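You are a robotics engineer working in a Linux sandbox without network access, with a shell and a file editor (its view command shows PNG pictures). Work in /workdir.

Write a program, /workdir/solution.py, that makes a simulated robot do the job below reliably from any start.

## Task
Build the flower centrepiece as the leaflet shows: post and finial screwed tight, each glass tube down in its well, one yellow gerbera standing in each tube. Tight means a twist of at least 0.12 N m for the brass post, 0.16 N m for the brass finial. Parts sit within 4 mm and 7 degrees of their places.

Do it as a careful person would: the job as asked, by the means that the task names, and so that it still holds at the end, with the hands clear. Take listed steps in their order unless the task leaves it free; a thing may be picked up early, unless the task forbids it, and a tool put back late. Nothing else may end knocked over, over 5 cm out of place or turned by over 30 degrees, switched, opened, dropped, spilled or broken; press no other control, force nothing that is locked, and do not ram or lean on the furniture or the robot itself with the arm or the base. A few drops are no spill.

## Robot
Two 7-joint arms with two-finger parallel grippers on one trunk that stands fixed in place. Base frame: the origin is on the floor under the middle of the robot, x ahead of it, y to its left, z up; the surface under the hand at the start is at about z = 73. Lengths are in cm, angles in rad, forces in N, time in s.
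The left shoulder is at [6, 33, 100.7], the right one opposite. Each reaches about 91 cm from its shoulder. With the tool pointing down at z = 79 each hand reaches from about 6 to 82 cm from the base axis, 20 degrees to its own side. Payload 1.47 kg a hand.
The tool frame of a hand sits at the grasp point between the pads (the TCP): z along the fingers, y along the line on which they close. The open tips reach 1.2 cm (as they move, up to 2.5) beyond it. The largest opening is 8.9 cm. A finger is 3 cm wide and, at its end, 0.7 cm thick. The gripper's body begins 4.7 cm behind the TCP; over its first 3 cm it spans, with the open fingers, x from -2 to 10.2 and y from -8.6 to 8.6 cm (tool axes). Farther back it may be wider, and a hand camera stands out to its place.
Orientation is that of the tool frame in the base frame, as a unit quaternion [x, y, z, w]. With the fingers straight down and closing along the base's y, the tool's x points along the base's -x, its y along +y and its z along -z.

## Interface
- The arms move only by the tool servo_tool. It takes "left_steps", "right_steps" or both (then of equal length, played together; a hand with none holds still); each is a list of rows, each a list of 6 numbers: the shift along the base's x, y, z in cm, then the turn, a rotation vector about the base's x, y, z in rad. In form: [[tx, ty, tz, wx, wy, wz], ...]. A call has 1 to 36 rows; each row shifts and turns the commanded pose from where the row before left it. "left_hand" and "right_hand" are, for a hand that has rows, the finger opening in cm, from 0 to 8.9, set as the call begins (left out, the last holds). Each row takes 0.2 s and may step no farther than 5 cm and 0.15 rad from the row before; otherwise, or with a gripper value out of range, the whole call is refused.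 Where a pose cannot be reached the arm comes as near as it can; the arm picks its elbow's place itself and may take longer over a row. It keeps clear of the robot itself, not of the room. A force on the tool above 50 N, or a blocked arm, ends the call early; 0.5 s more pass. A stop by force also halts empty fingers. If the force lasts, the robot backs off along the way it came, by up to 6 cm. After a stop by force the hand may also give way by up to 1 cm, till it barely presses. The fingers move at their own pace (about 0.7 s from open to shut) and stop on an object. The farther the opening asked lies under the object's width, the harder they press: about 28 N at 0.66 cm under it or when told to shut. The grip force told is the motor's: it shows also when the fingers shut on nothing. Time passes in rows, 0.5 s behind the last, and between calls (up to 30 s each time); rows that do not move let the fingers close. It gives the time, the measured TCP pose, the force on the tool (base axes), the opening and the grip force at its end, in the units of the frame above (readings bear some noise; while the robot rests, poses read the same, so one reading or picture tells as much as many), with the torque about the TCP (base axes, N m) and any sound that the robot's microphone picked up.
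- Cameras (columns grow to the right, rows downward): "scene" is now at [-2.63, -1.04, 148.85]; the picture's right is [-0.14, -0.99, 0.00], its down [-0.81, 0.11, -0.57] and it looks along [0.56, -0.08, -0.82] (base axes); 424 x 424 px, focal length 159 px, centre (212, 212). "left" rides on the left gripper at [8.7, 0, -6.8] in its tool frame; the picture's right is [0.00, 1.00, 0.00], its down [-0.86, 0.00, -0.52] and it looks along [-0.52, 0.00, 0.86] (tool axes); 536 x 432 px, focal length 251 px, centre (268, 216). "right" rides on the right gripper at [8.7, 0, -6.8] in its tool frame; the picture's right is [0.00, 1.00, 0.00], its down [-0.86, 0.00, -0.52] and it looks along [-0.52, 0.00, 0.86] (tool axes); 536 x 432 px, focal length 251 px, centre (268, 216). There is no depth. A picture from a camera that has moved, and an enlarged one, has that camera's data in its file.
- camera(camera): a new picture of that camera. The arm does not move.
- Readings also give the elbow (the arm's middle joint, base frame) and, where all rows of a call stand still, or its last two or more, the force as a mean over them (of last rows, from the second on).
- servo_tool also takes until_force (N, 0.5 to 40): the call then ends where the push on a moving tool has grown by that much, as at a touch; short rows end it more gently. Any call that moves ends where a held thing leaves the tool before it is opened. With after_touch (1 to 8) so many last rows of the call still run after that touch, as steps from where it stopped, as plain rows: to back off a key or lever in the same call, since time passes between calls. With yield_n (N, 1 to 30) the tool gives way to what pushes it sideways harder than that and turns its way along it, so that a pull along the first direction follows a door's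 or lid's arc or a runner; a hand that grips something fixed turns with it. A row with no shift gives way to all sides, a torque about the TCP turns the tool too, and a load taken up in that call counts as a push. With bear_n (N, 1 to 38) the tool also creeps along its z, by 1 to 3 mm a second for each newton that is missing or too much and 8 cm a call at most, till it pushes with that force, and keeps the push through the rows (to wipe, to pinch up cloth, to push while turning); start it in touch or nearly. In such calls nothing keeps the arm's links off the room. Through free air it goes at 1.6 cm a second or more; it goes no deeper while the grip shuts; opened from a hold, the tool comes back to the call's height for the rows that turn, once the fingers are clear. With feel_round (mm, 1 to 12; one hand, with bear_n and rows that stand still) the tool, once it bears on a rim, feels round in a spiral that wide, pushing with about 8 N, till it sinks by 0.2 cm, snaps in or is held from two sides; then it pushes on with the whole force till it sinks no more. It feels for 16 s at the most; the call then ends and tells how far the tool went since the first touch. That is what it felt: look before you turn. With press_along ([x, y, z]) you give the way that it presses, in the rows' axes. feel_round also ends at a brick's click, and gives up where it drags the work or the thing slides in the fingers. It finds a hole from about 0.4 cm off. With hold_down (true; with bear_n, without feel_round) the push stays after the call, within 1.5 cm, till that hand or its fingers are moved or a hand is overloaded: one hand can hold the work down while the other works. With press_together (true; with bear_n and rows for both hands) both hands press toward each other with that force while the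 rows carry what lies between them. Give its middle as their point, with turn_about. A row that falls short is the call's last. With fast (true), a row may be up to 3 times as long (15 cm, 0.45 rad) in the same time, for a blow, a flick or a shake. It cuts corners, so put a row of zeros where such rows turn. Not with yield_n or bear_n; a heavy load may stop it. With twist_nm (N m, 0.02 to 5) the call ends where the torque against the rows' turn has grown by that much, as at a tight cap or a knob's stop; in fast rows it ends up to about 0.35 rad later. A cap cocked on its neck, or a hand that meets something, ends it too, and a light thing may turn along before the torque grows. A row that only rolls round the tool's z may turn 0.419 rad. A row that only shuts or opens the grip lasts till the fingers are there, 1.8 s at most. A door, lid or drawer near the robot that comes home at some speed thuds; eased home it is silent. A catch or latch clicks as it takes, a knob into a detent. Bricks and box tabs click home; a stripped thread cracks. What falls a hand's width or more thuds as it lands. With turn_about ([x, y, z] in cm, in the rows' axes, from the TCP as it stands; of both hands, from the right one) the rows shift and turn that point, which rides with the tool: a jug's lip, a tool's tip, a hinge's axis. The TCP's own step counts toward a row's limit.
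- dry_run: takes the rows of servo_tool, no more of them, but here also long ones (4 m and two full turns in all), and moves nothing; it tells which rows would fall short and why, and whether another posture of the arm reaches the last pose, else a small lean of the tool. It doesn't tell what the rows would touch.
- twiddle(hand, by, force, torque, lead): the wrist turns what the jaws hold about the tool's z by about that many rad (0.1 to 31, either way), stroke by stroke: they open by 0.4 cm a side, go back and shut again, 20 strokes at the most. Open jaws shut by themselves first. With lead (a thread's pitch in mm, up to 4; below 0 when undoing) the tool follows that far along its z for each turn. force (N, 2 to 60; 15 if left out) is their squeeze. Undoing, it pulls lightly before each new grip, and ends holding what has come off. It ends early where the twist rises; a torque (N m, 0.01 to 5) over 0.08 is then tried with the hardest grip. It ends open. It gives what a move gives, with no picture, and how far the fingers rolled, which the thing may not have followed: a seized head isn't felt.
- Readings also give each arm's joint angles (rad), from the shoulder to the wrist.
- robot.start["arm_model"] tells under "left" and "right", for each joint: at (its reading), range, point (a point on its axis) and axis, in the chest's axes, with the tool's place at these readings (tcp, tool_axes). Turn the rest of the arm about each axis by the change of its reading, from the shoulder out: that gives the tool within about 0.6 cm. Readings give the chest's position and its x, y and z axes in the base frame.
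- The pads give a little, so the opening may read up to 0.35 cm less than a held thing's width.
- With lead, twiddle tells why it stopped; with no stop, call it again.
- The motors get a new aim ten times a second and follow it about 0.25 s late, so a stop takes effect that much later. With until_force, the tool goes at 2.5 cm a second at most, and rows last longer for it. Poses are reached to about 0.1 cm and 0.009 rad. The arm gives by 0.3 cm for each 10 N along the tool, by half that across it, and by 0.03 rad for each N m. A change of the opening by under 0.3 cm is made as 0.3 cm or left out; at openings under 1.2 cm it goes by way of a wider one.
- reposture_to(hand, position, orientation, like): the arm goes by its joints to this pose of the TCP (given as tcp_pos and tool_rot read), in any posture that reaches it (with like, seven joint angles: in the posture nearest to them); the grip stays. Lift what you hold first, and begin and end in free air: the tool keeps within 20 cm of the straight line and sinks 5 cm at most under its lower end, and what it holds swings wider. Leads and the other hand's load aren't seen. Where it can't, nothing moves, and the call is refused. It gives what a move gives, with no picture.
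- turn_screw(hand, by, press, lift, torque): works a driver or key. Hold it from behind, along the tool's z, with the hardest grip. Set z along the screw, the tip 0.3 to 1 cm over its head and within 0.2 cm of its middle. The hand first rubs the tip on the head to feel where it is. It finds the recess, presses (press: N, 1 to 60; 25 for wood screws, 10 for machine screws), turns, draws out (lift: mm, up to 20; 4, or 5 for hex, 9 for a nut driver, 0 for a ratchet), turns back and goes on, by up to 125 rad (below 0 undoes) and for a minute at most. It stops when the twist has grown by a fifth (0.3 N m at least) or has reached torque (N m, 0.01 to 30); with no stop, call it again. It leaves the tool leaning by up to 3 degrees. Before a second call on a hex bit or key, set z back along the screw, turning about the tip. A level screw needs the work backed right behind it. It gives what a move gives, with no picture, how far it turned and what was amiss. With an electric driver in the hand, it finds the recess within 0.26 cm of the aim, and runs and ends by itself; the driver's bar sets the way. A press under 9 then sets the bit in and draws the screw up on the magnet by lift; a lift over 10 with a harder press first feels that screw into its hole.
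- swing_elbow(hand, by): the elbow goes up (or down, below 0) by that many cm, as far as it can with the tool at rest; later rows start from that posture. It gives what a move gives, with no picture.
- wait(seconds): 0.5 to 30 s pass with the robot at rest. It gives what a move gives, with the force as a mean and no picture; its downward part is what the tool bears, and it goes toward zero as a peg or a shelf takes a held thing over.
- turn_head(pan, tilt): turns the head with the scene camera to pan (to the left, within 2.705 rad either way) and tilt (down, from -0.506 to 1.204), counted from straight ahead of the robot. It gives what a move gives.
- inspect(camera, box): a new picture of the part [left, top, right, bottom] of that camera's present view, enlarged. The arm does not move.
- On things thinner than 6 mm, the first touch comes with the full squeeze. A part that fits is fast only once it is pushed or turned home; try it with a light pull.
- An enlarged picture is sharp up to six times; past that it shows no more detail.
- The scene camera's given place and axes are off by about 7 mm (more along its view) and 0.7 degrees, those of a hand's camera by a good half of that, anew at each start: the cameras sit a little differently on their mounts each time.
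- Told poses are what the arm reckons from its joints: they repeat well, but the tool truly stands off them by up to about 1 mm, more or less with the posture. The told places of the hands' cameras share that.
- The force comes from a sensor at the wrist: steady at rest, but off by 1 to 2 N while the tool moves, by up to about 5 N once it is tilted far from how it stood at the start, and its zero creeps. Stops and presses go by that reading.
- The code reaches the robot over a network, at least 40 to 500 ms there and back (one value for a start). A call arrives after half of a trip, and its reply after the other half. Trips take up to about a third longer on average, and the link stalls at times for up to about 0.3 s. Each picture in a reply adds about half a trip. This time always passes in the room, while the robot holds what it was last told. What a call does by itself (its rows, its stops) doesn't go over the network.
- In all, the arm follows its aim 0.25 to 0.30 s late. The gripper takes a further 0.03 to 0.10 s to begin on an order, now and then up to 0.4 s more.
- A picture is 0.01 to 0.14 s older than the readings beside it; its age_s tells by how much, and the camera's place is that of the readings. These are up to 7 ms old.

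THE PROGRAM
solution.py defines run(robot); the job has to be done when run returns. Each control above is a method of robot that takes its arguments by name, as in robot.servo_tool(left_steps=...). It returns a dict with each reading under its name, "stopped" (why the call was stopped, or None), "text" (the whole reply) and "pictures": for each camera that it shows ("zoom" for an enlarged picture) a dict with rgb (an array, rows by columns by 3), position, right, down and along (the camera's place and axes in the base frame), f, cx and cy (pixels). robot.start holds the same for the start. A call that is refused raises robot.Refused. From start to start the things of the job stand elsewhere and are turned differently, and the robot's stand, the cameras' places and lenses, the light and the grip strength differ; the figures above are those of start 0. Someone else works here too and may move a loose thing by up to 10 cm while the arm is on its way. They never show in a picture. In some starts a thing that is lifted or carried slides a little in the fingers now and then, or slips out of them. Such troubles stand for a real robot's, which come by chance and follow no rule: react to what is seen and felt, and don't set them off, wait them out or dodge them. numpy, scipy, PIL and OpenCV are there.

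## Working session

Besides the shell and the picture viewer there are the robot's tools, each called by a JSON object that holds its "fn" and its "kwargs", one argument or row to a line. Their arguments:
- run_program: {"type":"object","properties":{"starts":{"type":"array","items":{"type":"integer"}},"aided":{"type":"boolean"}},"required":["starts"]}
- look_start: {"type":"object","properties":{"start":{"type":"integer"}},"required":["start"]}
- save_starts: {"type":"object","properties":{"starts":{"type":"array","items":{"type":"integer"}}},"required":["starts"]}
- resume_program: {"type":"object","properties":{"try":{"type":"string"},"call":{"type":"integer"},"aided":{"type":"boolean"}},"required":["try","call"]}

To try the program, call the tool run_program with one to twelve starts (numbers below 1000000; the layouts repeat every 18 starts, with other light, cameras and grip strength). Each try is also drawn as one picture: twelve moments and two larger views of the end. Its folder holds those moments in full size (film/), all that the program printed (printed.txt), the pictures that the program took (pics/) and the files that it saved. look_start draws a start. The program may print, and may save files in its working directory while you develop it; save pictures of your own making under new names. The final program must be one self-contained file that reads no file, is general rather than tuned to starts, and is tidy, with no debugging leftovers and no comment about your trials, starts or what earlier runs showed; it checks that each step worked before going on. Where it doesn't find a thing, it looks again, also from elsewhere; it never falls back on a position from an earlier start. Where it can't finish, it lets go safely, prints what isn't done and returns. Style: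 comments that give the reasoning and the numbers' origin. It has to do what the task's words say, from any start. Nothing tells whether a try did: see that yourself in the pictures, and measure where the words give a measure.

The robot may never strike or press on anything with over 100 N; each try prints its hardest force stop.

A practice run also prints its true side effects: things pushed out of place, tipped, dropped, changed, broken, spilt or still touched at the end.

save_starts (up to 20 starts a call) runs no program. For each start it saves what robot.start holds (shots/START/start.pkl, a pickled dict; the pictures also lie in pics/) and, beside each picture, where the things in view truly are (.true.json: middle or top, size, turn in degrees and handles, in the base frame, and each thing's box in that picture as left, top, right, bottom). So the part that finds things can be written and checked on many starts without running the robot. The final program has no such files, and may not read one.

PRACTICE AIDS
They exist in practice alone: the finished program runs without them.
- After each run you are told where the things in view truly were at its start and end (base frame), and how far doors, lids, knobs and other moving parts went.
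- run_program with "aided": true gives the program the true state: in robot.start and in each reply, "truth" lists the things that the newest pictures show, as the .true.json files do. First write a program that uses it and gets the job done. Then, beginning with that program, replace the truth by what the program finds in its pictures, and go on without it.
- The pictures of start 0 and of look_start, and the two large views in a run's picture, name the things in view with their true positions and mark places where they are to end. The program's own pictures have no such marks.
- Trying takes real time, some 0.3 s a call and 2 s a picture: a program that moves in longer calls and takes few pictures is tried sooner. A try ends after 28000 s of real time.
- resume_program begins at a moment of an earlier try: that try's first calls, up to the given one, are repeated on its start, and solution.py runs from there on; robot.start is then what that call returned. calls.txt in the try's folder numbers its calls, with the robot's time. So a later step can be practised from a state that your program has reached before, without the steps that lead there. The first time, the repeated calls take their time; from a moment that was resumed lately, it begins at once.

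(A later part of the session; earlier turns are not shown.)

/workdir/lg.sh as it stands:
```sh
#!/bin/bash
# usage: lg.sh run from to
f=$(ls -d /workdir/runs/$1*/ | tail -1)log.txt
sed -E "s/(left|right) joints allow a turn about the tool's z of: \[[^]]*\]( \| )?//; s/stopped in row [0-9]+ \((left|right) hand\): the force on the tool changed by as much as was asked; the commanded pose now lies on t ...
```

```bash
cd /workdir; W=220 ./lg.sh 014_start20 90 500 | grep -v -E "twiddle:"
```

```text
#92 t155 v26 calibrate left 3 [-0.    0.15 -0.   -0.13  0.   -0.29 -0.03  0.61 -0.01  0.   -0.01] [0.92 0.97 0.88] 
#95 t167 v27 confirm [ 51.37 -50.4   72.93] True [1.] 
#98 t170 v28 confirm [ 50.98 -56.33  72.92] True [0.98] 
#101 t175 v29 confirm [ 45.16 -21.03  72.93] True [0.85] 
#104 t180 v30 confirm [ 72.07 -39.69  72.94] True [1.] 
#107 t186 v31 confirm [ 44.53 -54.16  72.92] True [0.94] 
#107 t186 v31 survey [('flower', ([44.4, -1.8, 75.9]), False_), ('flower', ([48.1,  5.6, 76. ]), False_), ('flower', ([55. ,  0.9, 75.9]), False_), ('flower', ([58.8,  8.3, 75.9]), False_), ('flower', ([65.7,  3.7, 75.9]
#107 t186 v31 STEP post on the foot 
#111 t191 v32 see post [ 36.85 -39.83  73.94] [-0.73  0.69 -0.01]  [0.9  0.67] TRUE [34.1, -37.1, 74.1] yaw 137.0 tilt 90 z [73.0, 75.2]
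#117 t203 v33 see post [ 36.8  -39.84  73.87] [-0.73  0.69 -0.01]  [0.9  0.67] TRUE [34.1, -37.1, 74.1] yaw 137.0 tilt 90 z [73.0, 75.2]
#117 t203 v33 grip post [2.75 1.6  0.   0.   0.   4.2 ] 
#122 t214 v34 see post [ 36.86 -39.86  73.97] [-0.73  0.69 -0.01]  [0.67 0.67] TRUE [34.1, -37.1, 74.1] yaw 137.0 tilt 90 z [73.0, 75.2]
#129 t225 v34 gripped 2.2 [-0.02 -0.07  0.06] [ 0.  -0.5  0.9] 
#133 t240 v34 set down TOUCH [ 0.12 -0.13 -0.15] [0.  0.  0.7] est [ 38.12 -27.43  73.95] TRUE [38.2, -27.2, 74.1] yaw 145.0 tilt 90 z [73.0, 75.2]
#140 t251 v35 see post [ 38.5  -23.23  73.98] [-0.17 -0.98  0.  ]  [0.96 0.81] TRUE [37.9, -27.2, 74.1] yaw 170.0 tilt 90 z [72.8, 75.4]
#140 t251 v35 grip post [  3.     2.85 180.    45.     0.     4.2 ] 
#145 t259 v36 see post [ 38.5  -23.23  74.  ] [-0.17 -0.99 -0.01]  [0.98 0.9 ] TRUE [37.9, -27.2, 74.1] yaw 170.0 tilt 90 z [72.8, 75.4]
#152 t271 v36 gripped 2.16 [ 0.01 -0.05 -0.05] [0.9 0.5 0.5] 
#156 t285 v36 set down TOUCH [ 0.11 -0.09  0.02] [ 0.5 -0.5  0.5] est [ 38.12 -27.39  77.05] TRUE [38.1, -27.4, 77.1] yaw -88.0 tilt 0 z [73.0, 81.1]
#163 t295 v37 see post [ 38.07 -27.42  72.97] [-0. -0.  1.]  [1.   0.44] TRUE [38.1, -27.4, 77.0] yaw -88.0 tilt 0 z [73.0, 81.1]
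#163 t295 v37 grip post [3.   2.45 0.   0.   0.   4.2 ] 
#168 t303 v38 see post [ 38.06 -27.44  72.97] [-0. -0.  1.]  [0.83 0.79] TRUE [38.1, -27.4, 77.0] yaw -88.0 tilt 0 z [73.0, 81.1]
#173 t312 v38 gripped 2.2 [ 0.02  0.03 -0.01] [0.9 0.1 0. ] 
#177 t319 v39 foot [ 59.37 -22.33  73.  ] 69.8 None [0.94 0.42 0.9  0.85 0.79 0.83] TRUE [59.4, -22.2, 74.5] yaw -2.0 tilt 0 z [73.0, 76.1]
#180 t326 v39 seat True [ 0.01 -0.   -0.03] [0.6 0.1 0.3] est [ 59.38 -22.33  79.22] TRUE [59.4, -22.2, 79.3] yaw -88.0 tilt 0 z [75.2, 83.3]
#182 t328 v39 STEP post tight 
#186 t332 v40 foot [ 59.35 -22.32  73.  ] 69.7 None [1.   0.48 0.94 0.94 0.83 0.85] TRUE [59.4, -22.2, 74.5] yaw -2.0 tilt 0 z [73.0, 76.1]
#193 t404 v40 twiddle 31.0 0.24 None 18.85 [ 59.41 -22.34  80.6  178.97  -0.57  -0.12] 
#194 t454 v40 twiddle 31.0 0.24 the twist at the wrist rose to the torque asked for 6.336 [ 59.36 -22.34  80.67 -13.78   1.02   0.12] 
#195 t470 v40 twiddle 1.5 0.34 the twist at the wrist rose to the torque asked for 1.012 [ 59.34 -22.25  80.66 -81.4   -0.13   0.5 ] 
#197 t474 v40 STEP holder on the post 
#202 t481 v41 see holder [ 62.98 -51.61  73.02] [0. 0. 1.] 2.0901866639172204 [0.88 0.92 0.92 0.83 0.71] TRUE [63.7, -51.6, 73.8] yaw 2.0 tilt 0 z [73.0, 74.6]
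#202 t481 v41 grip holder [1.05 2.45 0.   0.   0.   5.  ] 
#207 t488 v42 see holder [ 63.01 -51.61  72.99] [0. 0. 1.] 2.0312151854175475 [0.88 0.9  0.84 0.58 0.9 ] TRUE [63.7, -51.6, 73.8] yaw 2.0 tilt 0 z [73.0, 74.6]
#214 t501 v42 gripped 2.88 [0.04 0.02 0.07] [ 0.9 -0.2 -0.1] 
#218 t507 v43 foot [ 59.33 -22.32  73.  ] 69.6 None [0.91 0.5  0.98 0.92 0.9  0.67] TRUE [59.4, -22.2, 74.5] yaw -2.0 tilt 0 z [73.0, 76.1]
#224 t518 v43 seat True [ 0.03 -0.    0.01] [0.7 0.4 0. ] est [ 59.37 -22.33  80.31] TRUE [60.0, -22.3, 81.1] yaw -3.0 tilt 0 z [80.3, 81.9]
#226 t521 v43 STEP rings over the wells 
#229 t525 v44 foot [ 59.3 -22.3  73. ] 69.6 -0.7551022090505404 [0.88 0.58 0.44 0.6  0.56 0.56 0.85 0.85 0.85 0.9  0.83] TRUE [59.4, -22.2, 74.5] yaw -2.0 tilt 0 z [73.0, 76.1]
#229 t525 v44 STEP finial on the post 
#233 t531 v45 see finial [ 49.81 -44.34  72.96] [-0.  0.  1.]  [1.] TRUE [49.9, -44.3, 74.4] yaw 60.0 tilt 0 z [73.0, 75.8]
#233 t531 v45 grip finial [ 1.1   2.45 75.    0.    0.    5.  ] 
#238 t540 v46 see finial [ 49.81 -44.36  73.15] [-0.  0.  1.]  [0.85] TRUE [49.9, -44.3, 74.4] yaw 60.0 tilt 0 z [73.0, 75.8]
#243 t548 v46 gripped 2.88 [-0.01  0.01 -0.05] [ 0.3  0.2 -0.1] 
#247 t555 v47 foot [ 59.32 -22.32  73.  ] 69.6 -0.658199733428339 [0.91 0.27 0.71 0.67 0.69 0.56 0.92 0.71 0.38 0.85 0.92] TRUE [59.4, -22.2, 74.5] yaw -2.0 tilt 0 z [73.0, 76.1]
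#250 t561 v47 seat True [ 0.07 -0.04  0.17] [ 2.6 -1.4  0.1] est [ 59.4  -22.36  84.07] TRUE [59.4, -22.2, 83.9] yaw -15.0 tilt 0 z [82.5, 85.3]
#252 t564 v47 STEP finial tight 
#255 t567 v48 foot [ 59.3  -22.34  73.  ] 69.5 -0.6959682879144778 [0.9  0.33 0.65 0.69 0.56 0.52 0.94 0.75 0.68 0.9  0.88] TRUE [59.4, -22.3, 74.5] yaw -2.0 tilt 0 z [73.0, 76.1]
#260 t638 v48 twiddle 31.0 0.24 None 18.85 [ 59.39 -22.37  85.65 179.54  -0.69   0.34] 
#261 t698 v48 twiddle 31.0 0.24 None 15.708 [ 59.41 -22.28  85.54 178.74  -0.35   0.8 ] 
#262 t740 v48 twiddle 31.0 0.24 the twist at the wrist rose to the torque asked for 3.194 [ 59.29 -22.31  85.49 -33.94   1.04  -0.28] 
#267 t747 v49 foot [ 59.29 -22.33  73.  ] 69.5 0.043333685188081894 [0.88 0.6  0.52 0.48 0.56 0.54 0.88 0.83 0.79 0.88 0.85] TRUE [59.4, -22.3, 74.5] yaw -2.0 tilt 0 z [73.0, 76.1]
#267 t747 v49 STEP tube 1 
#270 t751 v50 see tube [ 45.16 -21.05  72.91] [ 0. -0.  1.]  [0.85] TRUE [45.2, -21.0, 78.0] yaw -86.0 tilt 0 z [73.0, 83.0]
#270 t751 v50 grip tube [7.6  2.45 0.   0.   0.   4.6 ] 
#274 t757 v51 see tube [ 45.16 -21.06  73.01] [ 0. -0.  1.]  [0.85] TRUE [45.2, -21.0, 78.0] yaw -86.0 tilt 0 z [73.0, 83.0]
#278 t764 v51 gripped 2.59 [-0.04 -0.   -0.01] [0.5 0.2 0. ] 
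#282 t770 v52 foot [ 59.34 -22.34  73.  ] 69.5 0.13988517100377168 [0.8  0.67 0.5  0.33 0.9  0.81 0.88 0.33 0.08 0.88 0.85] TRUE [59.4, -22.3, 74.5] yaw -2.0 tilt 0 z [73.0, 76.1]
#285 t779 v52 seat True [-0.03  0.02 -0.01] [0.8 0.2 0. ] est [ 61.41 -16.7   78.99] TRUE [61.5, -16.6, 79.0] yaw -57.0 tilt 1 z [74.0, 84.0]
#287 t782 v52 STEP tube 2 
#290 t786 v53 see tube [ 72.07 -39.72  72.97] [ 0. -0.  1.]  [0.96] TRUE [72.2, -39.7, 78.0] yaw -71.0 tilt 0 z [73.0, 83.0]
#290 t786 v53 grip tube [7.6  2.45 0.   0.   0.   4.6 ] 
#294 t792 v54 see tube [ 72.07 -39.72  73.  ] [ 0. -0.  1.]  [0.75] TRUE [72.2, -39.7, 78.0] yaw -71.0 tilt 0 z [73.0, 83.0]
#298 t799 v54 gripped 2.56 [0.04 0.02 0.02] [0.5 0.3 0.3] 
#302 t805 v55 foot [ 59.33 -22.33  73.  ] 69.4 0.1299514641783939 [0.81 0.15 0.58 0.5  0.67 0.69 0.79 0.81 0.85 0.75 0.91] TRUE [59.4, -22.3, 74.5] yaw -2.0 tilt 0 z [73.0, 76.1]
#308 t820 v55 seat True [ 0.02  0.04 -0.01] [0.8 0.  0. ] est [ 54.69 -18.56  78.99] TRUE [54.7, -18.5, 79.0] yaw -71.0 tilt 0 z [74.0, 84.0]
#310 t823 v55 STEP tube 3 
#313 t827 v56 see tube [ 51.33 -50.38  72.92] [0. 0. 1.]  [1.] TRUE [51.5, -50.4, 78.0] yaw -110.0 tilt 0 z [73.0, 83.0]
#313 t827 v56 grip tube [  7.6    2.45 -45.     0.     0.     4.6 ] 
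#317 t832 v57 see tube [ 51.34 -50.38  73.01] [0. 0. 1.]  [0.88] TRUE [51.5, -50.4, 78.0] yaw -110.0 tilt 0 z [73.0, 83.0]
#324 t844 v57 gripped 2.59 [ 0.03 -0.06  0.02] [ 0.9  0.4 -0.1] 
#328 t850 v58 foot [ 59.3  -22.34  73.  ] 69.8 -0.19461963527260737 [0.75 0.5  0.06 0.54 0.56 0.69 0.6  0.62 0.6  0.92 0.93] TRUE [59.4, -22.3, 74.5] yaw -2.0 tilt 0 z [73.0, 76.1]
#334 t865 v58 seat True [ 0.04 -0.    0.01] [0.6 0.1 0.2] est [ 54.37 -25.66  79.01] TRUE [54.5, -25.6, 79.0] yaw -65.0 tilt 0 z [74.0, 84.0]
#336 t868 v58 STEP tube 4 
#339 t872 v59 see tube [ 51.01 -56.34  72.91] [ 0. -0.  1.]  [0.98] TRUE [51.1, -56.4, 78.0] yaw 137.0 tilt 0 z [73.0, 83.0]
#339 t872 v59 grip tube [7.6  2.45 0.   0.   0.   4.6 ] 
#343 t878 v60 see tube [ 51.01 -56.36  73.07] [ 0. -0.  1.]  [0.83] TRUE [51.1, -56.4, 78.0] yaw 137.0 tilt 0 z [73.0, 83.0]
#350 t889 v60 gripped 2.52 [-0.01  0.02 -0.02] [ 0.2  0.4 -0.1] 
#354 t896 v61 foot [ 59.3  -22.31  73.  ] 69.1 0.5650459702404449 [0.68 0.44 0.25 0.21 0.38 0.67 0.75 0.33 0.33 0.81 0.9 ] TRUE [59.4, -22.3, 74.5] yaw -2.0 tilt 0 z [73.0, 76.1]
#359 t909 v61 seat True [-0.03 -0.09  0.07] [0.7 0.2 0.4] est [ 60.91 -28.18  79.07] TRUE [60.9, -28.1, 79.0] yaw 107.0 tilt 0 z [74.0, 84.0]
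#361 t912 v61 STEP tube 5 
#364 t916 v62 see tube [ 44.52 -54.18  72.91] [0. 0. 1.]  [0.96] TRUE [44.6, -54.2, 78.0] yaw -44.0 tilt 0 z [73.0, 83.0]
#364 t916 v62 grip tube [7.6  2.45 0.   0.   0.   4.6 ] 
#368 t922 v63 see tube [ 44.52 -54.2   73.01] [0. 0. 1.]  [0.83] TRUE [44.6, -54.2, 78.0] yaw -44.0 tilt 0 z [73.0, 83.0]
#373 t931 v63 gripped 2.52 [ 0.   -0.    0.04] [0.8 0.5 0.2] 
#377 t938 v64 foot [ 59.33 -22.34  73.  ] 69.6 -0.021224069334533913 [0.67 0.4  0.35 0.32 0.52 0.42 0.62 0.12 0.12 0.67 0.94] TRUE [59.4, -22.3, 74.5] yaw -2.0 tilt 0 z [73.0, 76.1]
#381 t949 v64 seat True [-0.02  0.03  0.01] [0.6 0.3 0.1] est [ 65.32 -22.57  79.01] TRUE [65.3, -22.5, 79.0] yaw -44.0 tilt 0 z [74.0, 84.0]
#383 t952 v64 STEP flower 1 
#386 t958 v65 foot [ 59.27 -22.21  73.  ] 69.5 0.041603991061508847 [0.71 0.19 0.54 0.42 0.46 0.4  0.65 0.75 0.73 0.69 0.67] TRUE [59.4, -22.3, 74.5] yaw -2.0 tilt 0 z [73.0, 76.1]
#389 t965 v66 see flower [51.74 10.68 72.59] [ 0.27 -0.96  0.11]  [0.98 0.83] TRUE [55.1, 1.0, 75.9] yaw -60.0 tilt 90 z [73.0, 78.7]
#389 t965 v66 grip flower [12.3  1.6  0.  -0.   0.   2.7] 
#394 t974 v67 see flower [52.97  9.01 75.66] [ 0.25 -0.97  0.  ]  [0.58 0.56] TRUE [55.1, 1.0, 75.9] yaw -60.0 tilt 90 z [73.0, 78.7]
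#401 t987 v67 gripped 0.58 [-0.   -0.01 -0.07] [-0.8  0.   0. ] 
#407 t999 v68 stem [ 0.41 -0.32  0.01] [[0.69 0.5 ]] est [ 54.25 -25.53  94.87] TRUE [54.1, -25.5, 94.9] yaw -9.0 tilt 0 z [86.7, 103.1]
#413 t1013 v68 plant TOUCH [ 0.07 -0.02  0.4 ] [ 53.1 -25.3  86.3 -10.   89.8   0. ] [-0.5 -0.3  0.6] est [ 54.35 -25.52  82.95] TRUE [54.5, -25.5, 82.6] yaw -9.0 tilt 1 z [74.4, 90.8]
#416 t1019 v68 STEP flower 2 
#418 t1021 v69 foot [ 59.28 -22.21  73.  ] 69.6 0.0477757238769541 [0.67 0.12 0.58 0.54 0.44 0.42 0.29 0.81 0.73 0.67 0.77] TRUE [59.4, -22.3, 74.5] yaw -2.0 tilt 0 z [73.0, 76.1]
#423 t1029 v70 see flower [42.05  6.56 75.12] [ 0.24 -0.97 -0.06]  [0.85 0.54] TRUE [44.4, -1.7, 75.9] yaw -60.0 tilt 90 z [73.0, 78.7]
#425 t1038 v70 PRINT flower 2: there is no room to take the flower 
#429 t1048 v70 PRINT Not done: flower 2, flower 3, flower 4, flower 5 
```

```bash
cd /workdir && ls && wc -l src/*.py && cat src/p0_head.py src/p1_arm.py
```

```text
__pycache__
build.py
c0.npy
cal
devlib.py
devrun.py
dump.py
f1.txt
f2.txt
fake.py
kin.py
lg.sh
main.py
meas.py
mkscene.py
mont.py
off.py
pics
rect.py
runs
scenes
shots
showshots.py
solution.py
src
start0
sv.py
t1.py
t2.py
t3.py
t4.py
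t5.py
t6.py
t7.py
t8.py
view
  133 src/p0_head.py
  175 src/p1_arm.py
  175 src/p2_view.py
   97 src/p3_fit.py
  170 src/p4_things.py
  185 src/p5_find.py
  186 src/p6_scene.py
  282 src/p7_worker.py
  270 src/p8_job.py
 1673 total
"""Build the flower centrepiece: post, holder, finial, five tubes, five flowers.

Lengths are in cm and angles in degrees unless a name says otherwise.  A pose
of a hand is [x, y, z, yaw, lean, roll]: yaw is the heading of the side that
carries the camera, lean tips the fingers from straight down toward that side,
and roll tips them to its left.  Without roll the closing line is level.
"""
import collections
import itertools

import cv2
import numpy as np
from scipy import ndimage
from scipy.optimize import least_squares
from scipy.spatial import KDTree
from scipy.spatial.transform import Rotation

# The parts' sizes, measured in enlarged pictures and by touch.
TABLE = 73.0
FOOT_R, FOOT_TOP, FOOT_STUD_TOP = 8.5, TABLE + 1.8, TABLE + 3.1
WELL_CIRCLE, WELL_R, WELL_BOTTOM = 6.0, 1.37, TABLE + 1.0
POST_R, POST_BODY, POST_LENGTH, STUD_R = 1.1, 5.5, 8.1, 0.3
POST_TOP = FOOT_TOP + POST_BODY
HUB_R, HUB_HEIGHT, RING_IN, RING_OUT, RING_HEIGHT = 1.5, 1.6, 1.38, 1.8, 0.85
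HUB_TOP = POST_TOP + HUB_HEIGHT
FINIAL_OUTLINE = ((1.0, 0.0), (1.0, 1.1), (1.48, 1.4), (1.48, 2.3), (1.0, 2.8))  # radius, height
FINIAL_R, FINIAL_HEIGHT = 1.5, 2.8
TUBE_R, TUBE_BORE_R, TUBE_LENGTH, TUBE_FLOOR = 1.3, 1.1, 10.0, 0.35
TUBE_TOP = WELL_BOTTOM + TUBE_LENGTH
STEM_R, STEM_LENGTH, HEAD_R, HEAD_AT, FLOWER_LENGTH = 0.35, 14.6, 3.0, 15.6, 16.4

# The robot, from its description.
OPEN = 8.9
CAMERA_AT = np.array([8.66, 0.0, -6.775])
CAMERA_AXES = np.array([[0.0, 1.0, 0.0], [-0.856, 0.0, -0.517], [-0.517, 0.0, 0.856]])
CAMERA_TILT = 31.1  # at this lean the hand's camera looks straight down
ROW_TURN = 7.0  # a row may turn by 0.15 rad = 8.6 degrees
MAX_ROWS = 36
LINK_R = 5.5  # half the thickness of the forearm and wrist

UP = np.array([0.0, 0.0, 1.0])


class Setback(Exception):
    """A step did not work out; looking again and trying anew may mend it."""


def heading(angle):
    angle = np.radians(angle)
    return np.stack([np.cos(angle), np.sin(angle), np.zeros_like(angle)], -1)


def bearing(vector):
    return float(np.degrees(np.arctan2(vector[1], vector[0])))


def wrap(angle, period=360.0):
    return (angle + period / 2) % period - period / 2


def unit(vector):
    return vector / np.linalg.norm(vector, axis=-1, keepdims=True)


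def at_height(point, z):
    return np.array([point[0], point[1], z])


def apart(a, b):
    """Distance in the plan view."""
    return float(np.hypot(a[0] - b[0], a[1] - b[1]))


def pose_at(point, yaw, lean=0.0, roll=0.0):
    return np.array([*point, yaw, lean, roll], float)


def shifted(pose, shift):
    return pose + np.r_[shift, 0.0, 0.0, 0.0]


def tool_axes(yaw, lean, roll=0.0):
    """The tool's x, y and z axes as columns."""
    angles = np.radians([yaw, lean, roll])
    (cy, cl, cr), (sy, sl, sr) = np.cos(angles), np.sin(angles)
    return (np.array([[cy, -sy * cr, sy * sr], [sy, cy * cr, -cy * sr], [0.0, sr, cr]])
            @ np.array([[cl, 0.0, sl], [0.0, -1.0, 0.0], [sl, 0.0, -cl]]))


def fingers(pose):
    """The direction in which the fingers point."""
    return tool_axes(*pose[3:])[:, 2]


def between(start, end, step, turn=ROW_TURN):
    """Poses from just after start to end, at most step and turn apart."""
    change = end - start
    count = max(np.linalg.norm(change[:3]) / step, np.linalg.norm(change[3:]) / turn, 1.0)
    return list(np.linspace(start, end, int(np.ceil(count)) + 1)[1:])


def tip_length(gap):
    """How far the finger tips reach past the TCP; they swing back as they open."""
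    return float(np.interp(gap, [0.0, 3.0, 4.5, 7.0, OPEN], [2.5, 2.47, 2.35, 1.85, 1.2]))


def hand_boxes(gap):
    """The hand as boxes [x0, x1, y0, y1, z0, z1] in the tool frame.

    The sizes come from pictures that one hand took of the other.  The first
    two boxes are the pads.
    """
    tip, half = tip_length(gap), gap / 2
    wide = float(np.interp(gap, [0.0, 4.5, OPEN], [5.4, 7.2, 8.6]))
    boxes = []
    for x, y0, y1, z0, z1 in ((1.6, half, half + 0.7, tip - 3.8, tip),
                              (1.2, half, half + 1.3, tip - 4.3, tip - 0.8),
                              (1.7, half, half + 2.4, tip - 6.0, tip - 3.8),
                              (1.9, half, (half + 2.4 + wide) / 2, -8.0, tip - 4.8),
                              (2.0, half, wide, -9.0, tip - 5.9)):
        boxes += [[-x, x, y0, y1, z0, z1], [-x, x, -y1, -y0, z0, z1]]
    boxes += [[-2.4, 2.4, -5.3, 5.3, -9.0, -4.7],  # body
              [-3.8, 3.8, -5.3, 5.3, -20.0, -9.0],  # body and flange
              [-5.8, -3.0, -1.8, 1.8, -12.3, -8.0],  # plug
              [7.6, 10.7, -1.4, 1.4, -10.0, -6.5],  # camera
              [3.0, 9.0, -1.0, 1.0, -13.3, -8.5]]  # its stalk
    return np.array(boxes)



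def hand_corners(pose, gap):
    corners = hand_boxes(gap)[:, list(itertools.product((0, 1), (2, 3), (4, 5)))].reshape(-1, 3)
    return pose[:3] + corners @ tool_axes(*pose[3:]).T

class Chain:
    """An arm's kinematics, to foresee what the servo makes of a path."""

    def __init__(self, start, side):
        model = start["arm_model"][side]
        chest, origin = np.array(start["chest axes"]).T, np.array(start["chest position"])
        self.zero, self.limits = np.array(model["at"]), np.array(model["range"])
        self.points = np.array(model["point"]) @ chest.T + origin
        self.axes = unit(np.array(model["axis"]) @ chest.T)
        self.tcp = chest @ model["tcp"] + origin
        self.tool = chest @ np.array(model["tool_axes"]).T
        self.cross = np.cross(np.eye(3)[None], self.axes[:, None])

    def forward(self, joints):
        """TCP, tool axes, and a point on and the direction of each joint's axis."""
        turn = (joints - self.zero)[:, None, None]
        steps = np.eye(3) + np.sin(turn) * self.cross + (1 - np.cos(turn)) * (self.cross @ self.cross)
        rot, shift, points, axes = np.eye(3), np.zeros(3), [], []
        for step, point, axis in zip(steps, self.points, self.axes):
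            points.append(rot @ point + shift)
            axes.append(rot @ axis)
            rot = rot @ step
            shift = points[-1] - rot @ point
        return rot @ self.tcp + shift, rot @ self.tool, np.array(points), np.array(axes)

    def links(self, joints):
        """Points along the middle of the forearm and the wrist."""
        _, tool, points, axes = self.forward(joints)
        wrist, flange = points[4], points[6]
        forearm = axes[4] * np.sign(axes[4] @ (wrist - points[3]))
        return np.r_[wrist - np.arange(0.0, 31.0, 5.0)[:, None] * forearm, flange - np.array([[4.0], [9.0]]) * tool[:, 2]]

    def follow(self, joints, poses):
        """The joints at each of these closely spaced poses, or None if one is out of reach.

        The servo takes the least joint motion, which damped least squares
        imitates.  Paths near a joint's limit or a stretched arm are turned
        down, since there the servo swings the elbow or falls short.
        """
        track = []
        for pose in poses:
            want, before = tool_axes(*pose[3:]), joints
            for _ in range(4):
                tcp, tool, points, axes = self.forward(joints)
                spin = want @ tool.T
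                error = np.r_[(pose[:3] - tcp) / 100, (spin - spin.T)[[2, 0, 1], [1, 2, 0]] / 2]
                if np.abs(error).max() < 2e-3:
                    break
                jacobian = np.r_[np.cross(axes, tcp - points).T / 100, axes.T]
                joints = joints + jacobian.T @ np.linalg.solve(jacobian @ jacobian.T + 1e-4 * np.eye(6), error)
            else:
                return None
            room = np.minimum(joints - self.limits[:, 0], self.limits[:, 1] - joints)
            if room.min() < 0.12 or np.abs(joints - before).max() > 0.6:
                return None
            track.append(joints)
        return track


class Arm:
    """One arm with its gripper and camera."""

    def __init__(self, robot, side):
        self.robot, self.side = robot, side
        self.chain = Chain(robot.start, side)
        self.shoulder = self.chain.points[0]
        self.load = None
        self.note(robot.start)
        self.rebase()
        self.mount = np.zeros(6)  # the camera's true shift and turn on its mount
        self.white = np.ones(3, np.float32)  # its colour cast
        # The told camera place carries a small offset of its own against the told TCP.
        picture = robot.start["pictures"][side]
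        self.offset = picture["position"] - (self.tcp + self.axes @ CAMERA_AT)
        self.picture_size = np.array(picture["rgb"].shape[1::-1])
        self.focal = picture["f"]

    def note(self, reply):
        self.tcp = np.array(reply[self.side + "_tcp_pos"])
        self.axes = Rotation.from_quat(reply[self.side + "_tool_rot"]).as_matrix()
        self.joints = np.array(reply[self.side + "_joint angles"])
        self.force = np.array(reply[self.side + "_force"])
        self.gap = reply[self.side + "_finger_gap"]
        return reply

    def measured(self):
        x, y, z = self.axes.T
        return pose_at(self.tcp, wrap(bearing(y) + 90), *np.degrees([np.arctan2(x[2], -z[2]), -np.arcsin(y[2])]))

    def rebase(self):
        """Take the measured pose as the commanded one, as the robot does after a stop."""
        self.pose, self.aim_axes = self.measured(), self.axes

    def unwrapped(self, pose):
        """The same pose, with its yaw written within half a turn of the present one."""
        return np.r_[pose[:3], self.pose[3] + wrap(pose[3] - self.pose[3]), pose[4:]]

    def surface(self):
        """Points on the hand and the forearm, for the other arm to keep clear of."""
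        ball = np.r_[np.eye(3), -np.eye(3), unit(np.array(list(itertools.product((-1.0, 1.0), repeat=3))))]
        links = self.chain.links(self.joints)[:, None] + (LINK_R + 1.5) * ball
        hand = hand_corners(self.pose, self.gap)[:, None] + 1.5 * ball[:6]
        return np.r_[links.reshape(-1, 3), hand.reshape(-1, 3)]

    def holds(self):
        return self.gap > 2 * self.load.thing.radius - 0.5

    def check_load(self):
        if not self.holds():
            raise Setback(f"the {self.load.thing.name} slipped out of the fingers")

    def servo(self, rows, opening=None, **options):
        options[self.side + "_steps"] = [[float(value) for value in row] for row in rows]
        if opening is not None:
            options[self.side + "_hand"] = float(opening)
        return self.note(self.robot.servo_tool(**options))

    def move(self, goal, step=4.0, opening=None, **options):
        """Go straight to a pose.  Returns why the move was stopped, or None."""
        poses = between(self.pose, goal, step)
        for first in range(0, len(poses), MAX_ROWS):
            rows = []
            for pose in poses[first:first + MAX_ROWS]:
                axes = tool_axes(*pose[3:])
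                rows.append([*(pose - self.pose)[:3], *Rotation.from_matrix(axes @ self.aim_axes.T).as_rotvec()])
                self.pose, self.aim_axes = pose, axes
            stopped = self.servo(rows, opening, **options)["stopped"]
            if stopped:
                self.rebase()
                return stopped
        return None

    def go(self, goal, **options):
        """A move that is meant to meet nothing."""
        stopped = self.move(goal, **options)
        if stopped:
            raise Setback(f"the {self.side} hand was stopped: {stopped}")

    def rest(self, seconds=0.5):
        self.note(self.robot.wait(seconds=seconds))

    def settle(self):
        """Trim away what is left between the aim and the measured pose."""
        for _ in range(3):
            shift = self.pose[:3] - self.tcp
            turn = Rotation.from_matrix(self.aim_axes @ self.axes.T).as_rotvec()
            if np.linalg.norm(shift) > 1.5 or np.linalg.norm(turn) > 0.1:
                self.rebase()
                raise Setback(f"the {self.side} hand did not reach its pose")
            if np.linalg.norm(shift[:2]) < 0.05 and np.linalg.norm(turn) < 0.006:
                return
            self.servo([[*shift, *turn], [0] * 6, [0] * 6])

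    def grip(self, opening):
        self.servo([[0] * 6], opening)
        return self.gap

    def photo(self, target=None, radius=None):
        """A picture from the hand's camera: all of its view, or enlarged around a point."""
        self.rest()
        if target is None:
            return View(self.robot.camera(camera=self.side)["pictures"][self.side], self)
        x, y, depth = CAMERA_AXES @ (self.axes.T @ (target - self.tcp) - CAMERA_AT) - self.mount[:3]
        size = self.picture_size
        half = size / 2 * np.clip(2 * self.focal * radius / max(depth, 1.0) / size[1], 1 / 6, 1.0)
        middle = np.clip(size / 2 + self.focal * np.array([x, y]) / max(depth, 1.0), half, size - half)
        box = [int(value) for value in np.r_[middle - half, middle + half]]
        return View(self.robot.inspect(camera=self.side, box=box)["pictures"]["zoom"], self)


def viewpoint(target, distance, yaw, lean=CAMERA_TILT):
    """The pose at which the hand's camera has the target in the middle of its picture."""
    return pose_at(target - tool_axes(yaw, lean) @ (CAMERA_AT + distance * CAMERA_AXES[2]), yaw, lean)
```

```bash
cd /workdir && cat src/p2_view.py src/p3_fit.py src/p4_things.py
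```

```text
QUIET = 12.0  # added to all colours, this keeps the grain of dark parts small in their ratios


class View:
    """A picture with the place of the camera that took it."""

    def __init__(self, picture, arm):
        self.arm, self.gap = arm, arm.gap
        self.rgb = picture["rgb"]
        self.told_place = picture["position"] - arm.offset
        self.told_axes = unit(np.array([picture["right"], picture["down"], picture["along"]]))
        self.focal = picture["f"]
        self.centre = np.array([picture["cx"], picture["cy"]]) - 0.5

    def camera(self, mount=None):
        """The camera's true place and axes (as rows)."""
        mount = self.arm.mount if mount is None else mount
        return (self.told_place + mount[:3] @ self.told_axes,
                Rotation.from_rotvec(mount[3:]).as_matrix() @ self.told_axes)

    def project(self, points, mount=None):
        place, axes = self.camera(mount)
        local = (points - place) @ axes.T
        return local[..., :2] / np.maximum(local[..., 2:], 0.5) * self.focal + self.centre

    def scale(self, point):
        """Pixels per cm at this point."""
        place, axes = self.camera()
        return self.focal / max((point - place) @ axes[2], 0.5)

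    def smooth(self, blur=0.8):
        """The picture with the foot's marble as neutral, and NaN on the hand's own fingers."""
        image = cv2.GaussianBlur(self.rgb.astype(np.float32), (0, 0), blur) / self.arm.white
        hidden = np.zeros(image.shape[:2], np.uint8)
        to_base = CAMERA_AXES.T @ self.told_axes
        for box in hand_boxes(self.gap)[:-4]:
            corners = np.array(list(itertools.product(*(box.reshape(3, 2) + [-0.25, 0.25]))))
            pixels = self.project((corners - CAMERA_AT) @ to_base + self.told_place)
            cv2.fillConvexPoly(hidden, cv2.convexHull(pixels.round().astype(np.int32)), 1)
        image[hidden > 0] = np.nan
        return image + QUIET

    def tones(self):
        """Redness, yellowness and brightness, as logarithms: shade then changes only the last."""
        red, green, blue = np.moveaxis(np.log(self.smooth()), -1, 0)
        return np.dstack([red - green, green - blue, (red + green + blue) / 3])

    def read(self, image, points):
        """The image's values where it shows these points; NaN outside it."""
        return resample(image, self.project(np.asarray(points).reshape(1, -1, 3)))[0].reshape(
            np.shape(points)[:-1] + image.shape[2:])

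    def lay(self, image, plan, z):
        """The image as it falls on a plan at height z; NaN outside it."""
        place, axes = self.camera()
        lens = np.array([[self.focal, 0, self.centre[0]], [0, self.focal, self.centre[1]], [0, 0, 1]])
        grid = np.array([[0, plan.cell, 0], [plan.cell, 0, 0], plan.point((0, 0), z) - place]).T
        return cv2.warpPerspective(image, lens @ axes @ grid, plan.x.shape[::-1], borderValue=(np.nan,) * 4,
                                   flags=cv2.INTER_LINEAR | cv2.WARP_INVERSE_MAP)

    def steepness(self, x, y, z):
        """The cosine of the angle between the vertical and the ray to a point."""
        place = self.camera()[0]
        return (place[2] - z) / np.sqrt((place[0] - x) ** 2 + (place[1] - y) ** 2 + (place[2] - z) ** 2)

    def shows(self, point):
        """Whether a point is in the picture and not behind the fingers."""
        return bool(np.isfinite(self.read(self.smooth(), point)).all())


def resample(image, pixels):
    return cv2.remap(image, pixels.astype(np.float32), None, cv2.INTER_LINEAR, borderValue=(np.nan,) * 4)


# Redness and yellowness with the marble as neutral: brass (0.2, 1.0), petals (0.3, 1.5),
# wood (0.2, 0.3) to (0.35, 0.55), stems (-0.25, 0.4).
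def is_gold(tones):
    return (tones[..., 1] - tones[..., 0] > 0.45) & (tones[..., 0] > -0.03)


def is_green(tones):
    return (tones[..., 0] < -0.12) & (tones[..., 1] > 0.14)


class Plan:
    """A grid over a level rectangle, on which pictures are laid to compare them."""

    def __init__(self, low, high, cell):
        self.cell = cell
        self.x, self.y = np.meshgrid(np.arange(low[0], high[0], cell), np.arange(low[1], high[1], cell), indexing="ij")

    def index(self, points):
        """The cells under these points, as an index into a map."""
        cells = np.round((np.asarray(points)[..., :2] - [self.x[0, 0], self.y[0, 0]]) / self.cell).astype(int)
        return tuple(np.moveaxis(np.clip(cells, 0, np.array(self.x.shape) - 1), -1, 0))

    def offsets(self, radius):
        """The x and y of a square kernel's cells."""
        span = np.arange(-int(radius / self.cell) - 1, int(radius / self.cell) + 2) * self.cell
        return np.meshgrid(span, span, indexing="ij")

    def moved(self, field, shift):
        """A map that holds at each cell the field's value at that cell plus the shift."""
        matrix = np.float32([[1, 0, -shift[1] / self.cell], [0, 1, -shift[0] / self.cell]])
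        return cv2.warpAffine(field, matrix, field.shape[::-1])

    def peaks(self, score, least, spacing):
        """The cells of the score's peaks, best first."""
        score, cells = np.nan_to_num(score), []
        while score.max() > least and len(cells) < 12:
            cell = np.unravel_index(score.argmax(), score.shape)
            cells.append(cell)
            score = np.where(np.hypot(self.x - self.x[cell], self.y - self.y[cell]) < spacing, 0, score)
        return cells

    def point(self, cell, z):
        return np.array([self.x[cell], self.y[cell], z])


def directions(field, faint):
    """Level a field of edges or lines, and tell where it is seen.

    Each is a complex number of twice its normal's angle, so that it reads alike
    from either side.  Its size is brought near 1 once it is well above faint:
    a clear edge then counts no less than a glaring one.
    """
    seen = np.isfinite(field)
    field = np.where(seen, field, 0)
    return field / (np.abs(field) + faint), seen.astype(np.float32)


def edges(plan, view, z, faint):
    """The edges in the plane at height z; faint is a contrast per cm."""
    flat = view.lay(np.log(view.smooth()), plan, z)
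    flat -= cv2.GaussianBlur(flat, (0, 0), 0.35 / plan.cell)  # takes out the soft slopes of shadows
    along_x, along_y = np.gradient(flat, plan.cell, axis=(0, 1))
    return directions(((along_x + 1j * along_y) ** 2).mean(-1), faint ** 2)


def dark_lines(plan, view, z):
    """The thin dark lines in the plane at height z, from the brightness's curvature."""
    flat = cv2.GaussianBlur(view.lay(np.log(view.smooth(0.6)).mean(-1), plan, z), (0, 0), 0.08 / plan.cell)
    along_x, along_y = np.gradient(flat, plan.cell)
    (xx, xy), yy = np.gradient(along_x, plan.cell), np.gradient(along_y, plan.cell, axis=1)
    return directions((xx - yy + 2j * xy) * (xx + yy > 0), 1.5)


def correlate(image, kernel):
    return cv2.filter2D(image.astype(np.float32), -1, kernel.astype(np.float32), borderType=cv2.BORDER_CONSTANT)


def ring_votes(plan, field, seen, radius, width):
    """Per cell: how well edges run round it at this radius, and how much of that ring is seen."""
    x, y = plan.offsets(radius + 2 * width)
    ring = np.exp(-0.5 * ((np.hypot(x, y) - radius) / width) ** 2)
    ring /= ring.sum()
    angle = 2 * np.arctan2(y, x)
    return correlate(field.real, ring * np.cos(angle)) + correlate(field.imag, ring * np.sin(angle)), correlate(seen, ring)


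def five_fold(plan, score):
    """The best mean of a score over five places on the wells' circle, and the angle that gives it."""
    angles = np.arange(0.0, 72.0, 2.0)
    best, angle = np.full(score.shape, -1.0), np.zeros(score.shape)
    for turn in angles:
        mean = sum(plan.moved(score, shift) for shift in five_places(np.zeros(3), turn)) / 5
        angle[mean > best] = turn
        best = np.maximum(best, mean)
    return best, angle


def five_places(centre, angle):
    return centre + WELL_CIRCLE * heading(angle + 72.0 * np.arange(5))


# What sets a thing off from its surroundings, as weights on red, green and blue.
DARKER = np.array([-1.0, -1.0, -1.0]) / 3
WARMER = np.array([1.0, 0.3, -1.0])
YELLOWER = np.array([0.5, 0.5, -1.0])
GREENER = np.array([-0.5, 1.0, -0.5])


def circle(centre, radius, axis=UP, count=60):
    across = unit(np.cross(axis, UP if abs(axis[2]) < 0.9 else heading(0.0)))
    angle = np.linspace(0, 2 * np.pi, count, endpoint=False)[:, None]
    return centre + radius * (np.cos(angle) * across + np.sin(angle) * np.cross(axis, across))


def turned(base, axis, outline):
    """Points on a turned body, from its outline of (radius, height) pairs."""
    return np.concatenate([circle(base + height * axis, radius, axis, 36) for radius, height in outline])


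class Trace:
    """Where one picture shows the edge of one convex body, near its expected outline."""

    COUNT = 48

    def __init__(self, view, smooth, body, cue, reach):
        corners = view.project(body)
        hull = cv2.convexHull(corners.astype(np.float32), returnPoints=False)[:, 0]
        sides = corners[np.roll(hull, -1)] - corners[hull]
        lengths = np.linalg.norm(sides, axis=1)
        ends = np.cumsum(lengths)
        along = (np.arange(self.COUNT) + 0.5) / self.COUNT * ends[-1]
        side = np.searchsorted(ends, along)
        self.view, self.first, self.second = view, hull[side], np.roll(hull, -1)[side]
        self.blend = (1 - (ends[side] - along) / lengths[side])[:, None]
        self.normal = unit(sides[side])[:, ::-1] * [1, -1]
        self.scale = view.scale(body.mean(0))
        expected = self.outline(body)
        self.normal *= np.sign(((expected - expected.mean(0)) * self.normal).sum())

        # Read the colours along each normal, in half pixels from inside to outside.
        count = int(2 * max(reach * self.scale, 2.0))
        steps = np.arange(-count - 2, count + 3) / 2
        pixels = expected[:, None] + steps[None, :, None] * self.normal[:, None]
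        colours = resample(smooth, pixels)
        self.visible = np.isfinite(colours).all((1, 2))
        colours = np.nan_to_num(colours, nan=1.0)
        drop = (colours[:, :-4] - colours[:, 4:]) / colours.mean(1, keepdims=True)
        strength = np.sqrt((drop ** 2).mean(-1)) if cue is None else drop @ cue
        steps = steps[2:-2]
        best = (strength * (1 - 0.4 * (steps / steps[-1]) ** 2)).argmax(1)
        self.found = self.visible & (best > 0) & (best < len(steps) - 1) & (strength.max(1) > 0.025)
        best = np.clip(best, 1, len(steps) - 2)
        before, peak, after = (strength[np.arange(self.COUNT), best + k] for k in (-1, 0, 1))
        between_steps = np.clip((after - before) / np.maximum(4 * peak - 2 * before - 2 * after, 1e-6), -1, 1)
        self.edge = expected + (steps[best] + between_steps / 2)[:, None] * self.normal

    def outline(self, body, mount=None):
        return self.view.project(body[self.first] * (1 - self.blend) + body[self.second] * self.blend, mount)

    def misses(self, body, mount=None):
        """How far the body's outline lies outside each edge that was found, in pixels."""
        return ((self.outline(body, mount) - self.edge) * self.normal).sum(1)[self.found]


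def fit(views, shape, guess, spread, reaches, calibrate=False):
    """Lay a shape's outlines on the edges in the pictures.

    shape turns the parameters into a list of (convex body, cue).  spread is how
    far each may stray from its guess, and reaches are the shrinking distances
    in which edges are sought.  To calibrate, the last six parameters are the
    camera's mount.  Returns the parameters and, per picture and body, the
    share of the outline that has its edge where it should.
    """
    values = guess = np.array(guess, float)
    spread = np.array(spread, float)
    smooths = [view.smooth() for view in views]

    def trace(reach):
        if calibrate:
            views[0].arm.mount = values[-6:].copy()
        return [[Trace(view, smooth, body, cue, reach) for body, cue in shape(values)]
                for view, smooth in zip(views, smooths)]

    def misses(trial, traces, tolerance):
        bodies, mount = shape(trial), trial[-6:] if calibrate else None
        parts = [one.misses(body, mount) / max(tolerance * one.scale, 0.6)
                 for row in traces for one, (body, _) in zip(row, bodies)]
        # Stray edges weigh in by their logarithm only; the pull toward the guess stays a square.
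        edges = np.concatenate(parts)
        return np.r_[np.sign(edges) * np.sqrt(np.log1p(edges ** 2)), (trial - guess) / spread]

    for reach in reaches:
        values = least_squares(misses, values, x_scale=spread, args=(trace(reach), reach / 5), max_nfev=12).x
    shares = [[(np.abs(one.misses(body)) < max(0.08 * one.scale, 1.0)).sum() / max(one.visible.sum(), one.COUNT / 2)
               for one, (body, _) in zip(row, shape(values))] for row in trace(0.3)]
    return values, np.array(shares)


class Turned:
    """A part that is round about an axis, which runs from its base to its top."""

    def __init__(self, base, axis=UP):
        self.base, self.axis = np.array(base, float), unit(np.array(axis, float))

    def at(self, height):
        return self.base + height * self.axis

    @property
    def middle(self):
        return self.at(self.length / 2)

    @property
    def upright(self):
        return self.axis[2] > 0.97

    def sight(self):
        """The middle and the radius of what a close look should show."""
        return self.middle, self.length / 2 + 1.5

    def bodies(self):
        return [turned(self.base, self.axis, outline) for outline in self.outlines]

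    def shape(self):
        return [(body, YELLOWER) for body in self.bodies()]

    def surface(self):
        """Points all over the part, for keeping clear of it."""
        rings = []
        for outline in self.outlines:
            radii, heights = np.array(outline).T
            for height in np.linspace(heights[0], heights[-1], int(np.ptp(heights) / 0.8) + 2):
                radius = np.interp(height, heights, radii)
                rings.append(circle(self.at(height), radius, self.axis, int(radius * 8) + 2))
        return np.concatenate(rings)

    def freedom(self):
        """How far a fit may shift the part in x, y and z, swing it and tilt it (rad)."""
        return [1.0, 1.0, 0.04, 0.002, 0.002] if abs(self.axis[2]) > 0.97 else [1.0, 1.0, 0.05, 0.3, 0.01]

    def varied(self, change):
        side = unit(np.cross(UP if abs(self.axis[2]) < 0.9 else heading(0.0), self.axis))
        axis = unit(self.axis + change[3] * side + change[4] * np.cross(self.axis, side))
        return type(self)(self.middle + change[:3] - axis * self.length / 2, axis)


class Post(Turned):
    name, length, radius = "post", POST_LENGTH, POST_R
    outlines = (((POST_R, 0.0), (POST_R, POST_BODY)), ((STUD_R, POST_BODY), (STUD_R, POST_LENGTH)))


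class Finial(Turned):
    name, length, radius = "finial", FINIAL_HEIGHT, FINIAL_R
    outlines = (FINIAL_OUTLINE,)


class Tube(Turned):
    name, length, radius = "tube", TUBE_LENGTH, TUBE_R
    outlines = (((TUBE_R, 0.0), (TUBE_R, TUBE_LENGTH)),)

    def shape(self):
        """From above a standing tube is a dark ring; a lying one shows faint sides."""
        if not self.upright:
            return [(self.bodies()[0], None)]
        return [(circle(self.at(TUBE_LENGTH), TUBE_R), DARKER)]

    def sight(self):
        return (self.at(TUBE_LENGTH), 3.0) if self.upright else super().sight()

    def freedom(self):
        return [1.0, 1.0, 0.4, 0.002, 0.002] if self.upright else super().freedom()


class Flower(Turned):
    name, length, radius = "flower", FLOWER_LENGTH, STEM_R
    outlines = (((STEM_R, 0.0), (STEM_R, STEM_LENGTH)),
                ((STEM_R, STEM_LENGTH), (1.2, HEAD_AT - 0.1), (HEAD_R, HEAD_AT), (HEAD_R, FLOWER_LENGTH)))

    def shape(self, length=STEM_LENGTH):
        """The stem, and its end once more: that short edge alone tells the place along it."""
        return [(turned(self.base, self.axis, ((STEM_R, 0.0), (STEM_R, end))), GREENER) for end in (length, 1.0)]

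    def freedom(self):
        return [1.0, 1.0, 0.5, 0.2, 0.1]


class FiveFold:
    """A part with five places round its middle, the first of them at the given angle."""

    upright, axis = True, UP

    def __init__(self, base, angle):
        self.base = self.middle = np.array(base, float)
        self.angle = float(angle)

    def places(self, z):
        return five_places(at_height(self.base, z), self.angle)

    def freedom(self):
        return [1.0, 1.0, 0.03, 8.0]

    def varied(self, change):
        return type(self)(self.base + change[:3], self.angle + change[3])


class Holder(FiveFold):
    name, radius = "holder", HUB_R

    def at(self, height):
        return self.base + height * UP

    def sight(self):
        return self.base, WELL_CIRCLE + RING_OUT + 1.0

    def shape(self):
        rings = self.places(self.base[2] + RING_HEIGHT)
        return [(turned(ring, -UP, ((RING_OUT, 0.0), (RING_OUT, RING_HEIGHT))), DARKER) for ring in rings]

    def surface(self):
        top = self.base + RING_HEIGHT * UP
        rings = self.places(top[2])
        return np.concatenate([circle(ring, RING_OUT, count=16) for ring in rings]
                              + [np.linspace(top, ring, 8) for ring in rings]
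                              + [circle(self.base + HUB_HEIGHT * UP, HUB_R, count=12)])


class Foot(FiveFold):
    """The foot; once the holder is on, twist is how far its rings are turned from the wells."""

    name = "foot"

    def __init__(self, base, angle, twist=None):
        super().__init__(base, angle)
        self.twist = twist

    def holder(self):
        return Holder(at_height(self.base, POST_TOP), self.angle + self.twist)

    def shape(self):
        """The top's rim, the five wells under their chamfers, and the rings over them."""
        return ([(circle(at_height(self.base, FOOT_TOP), FOOT_R, count=120), WARMER)]
                + [(circle(well, WELL_R), None) for well in self.places(FOOT_TOP - 0.15)]
                + ([] if self.twist is None else self.holder().shape()))

    def freedom(self):
        return super().freedom() + [4.0]

    def varied(self, change):
        return Foot(self.base + change[:3], self.angle + change[3], None if self.twist is None else self.twist + change[4])

    def surface(self):
        top = at_height(self.base, FOOT_TOP)
        return np.concatenate([circle(top, radius, count=int(radius * 8)) for radius in np.arange(1.5, FOOT_R + 0.1)]
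                              + [[at_height(top, FOOT_STUD_TOP)]])


def refine(thing, views, reaches=(0.6, 0.3, 0.15), bodies=slice(None)):
    """The thing as these pictures show it, and the share of each of its outlines that they bear out."""
    spread = thing.freedom()
    change, shares = fit(views, lambda trial: thing.varied(trial).shape()[bodies], np.zeros(len(spread)), spread, reaches)
    return thing.varied(change), shares.mean(0)


def best_views(views, point, count=4):
    """Those of the pictures that show a point most nearly from above."""
    ranked = sorted(views, key=lambda view: -view.steepness(*point))
    return list(itertools.islice((view for view in ranked if view.shows(point)), count))
```

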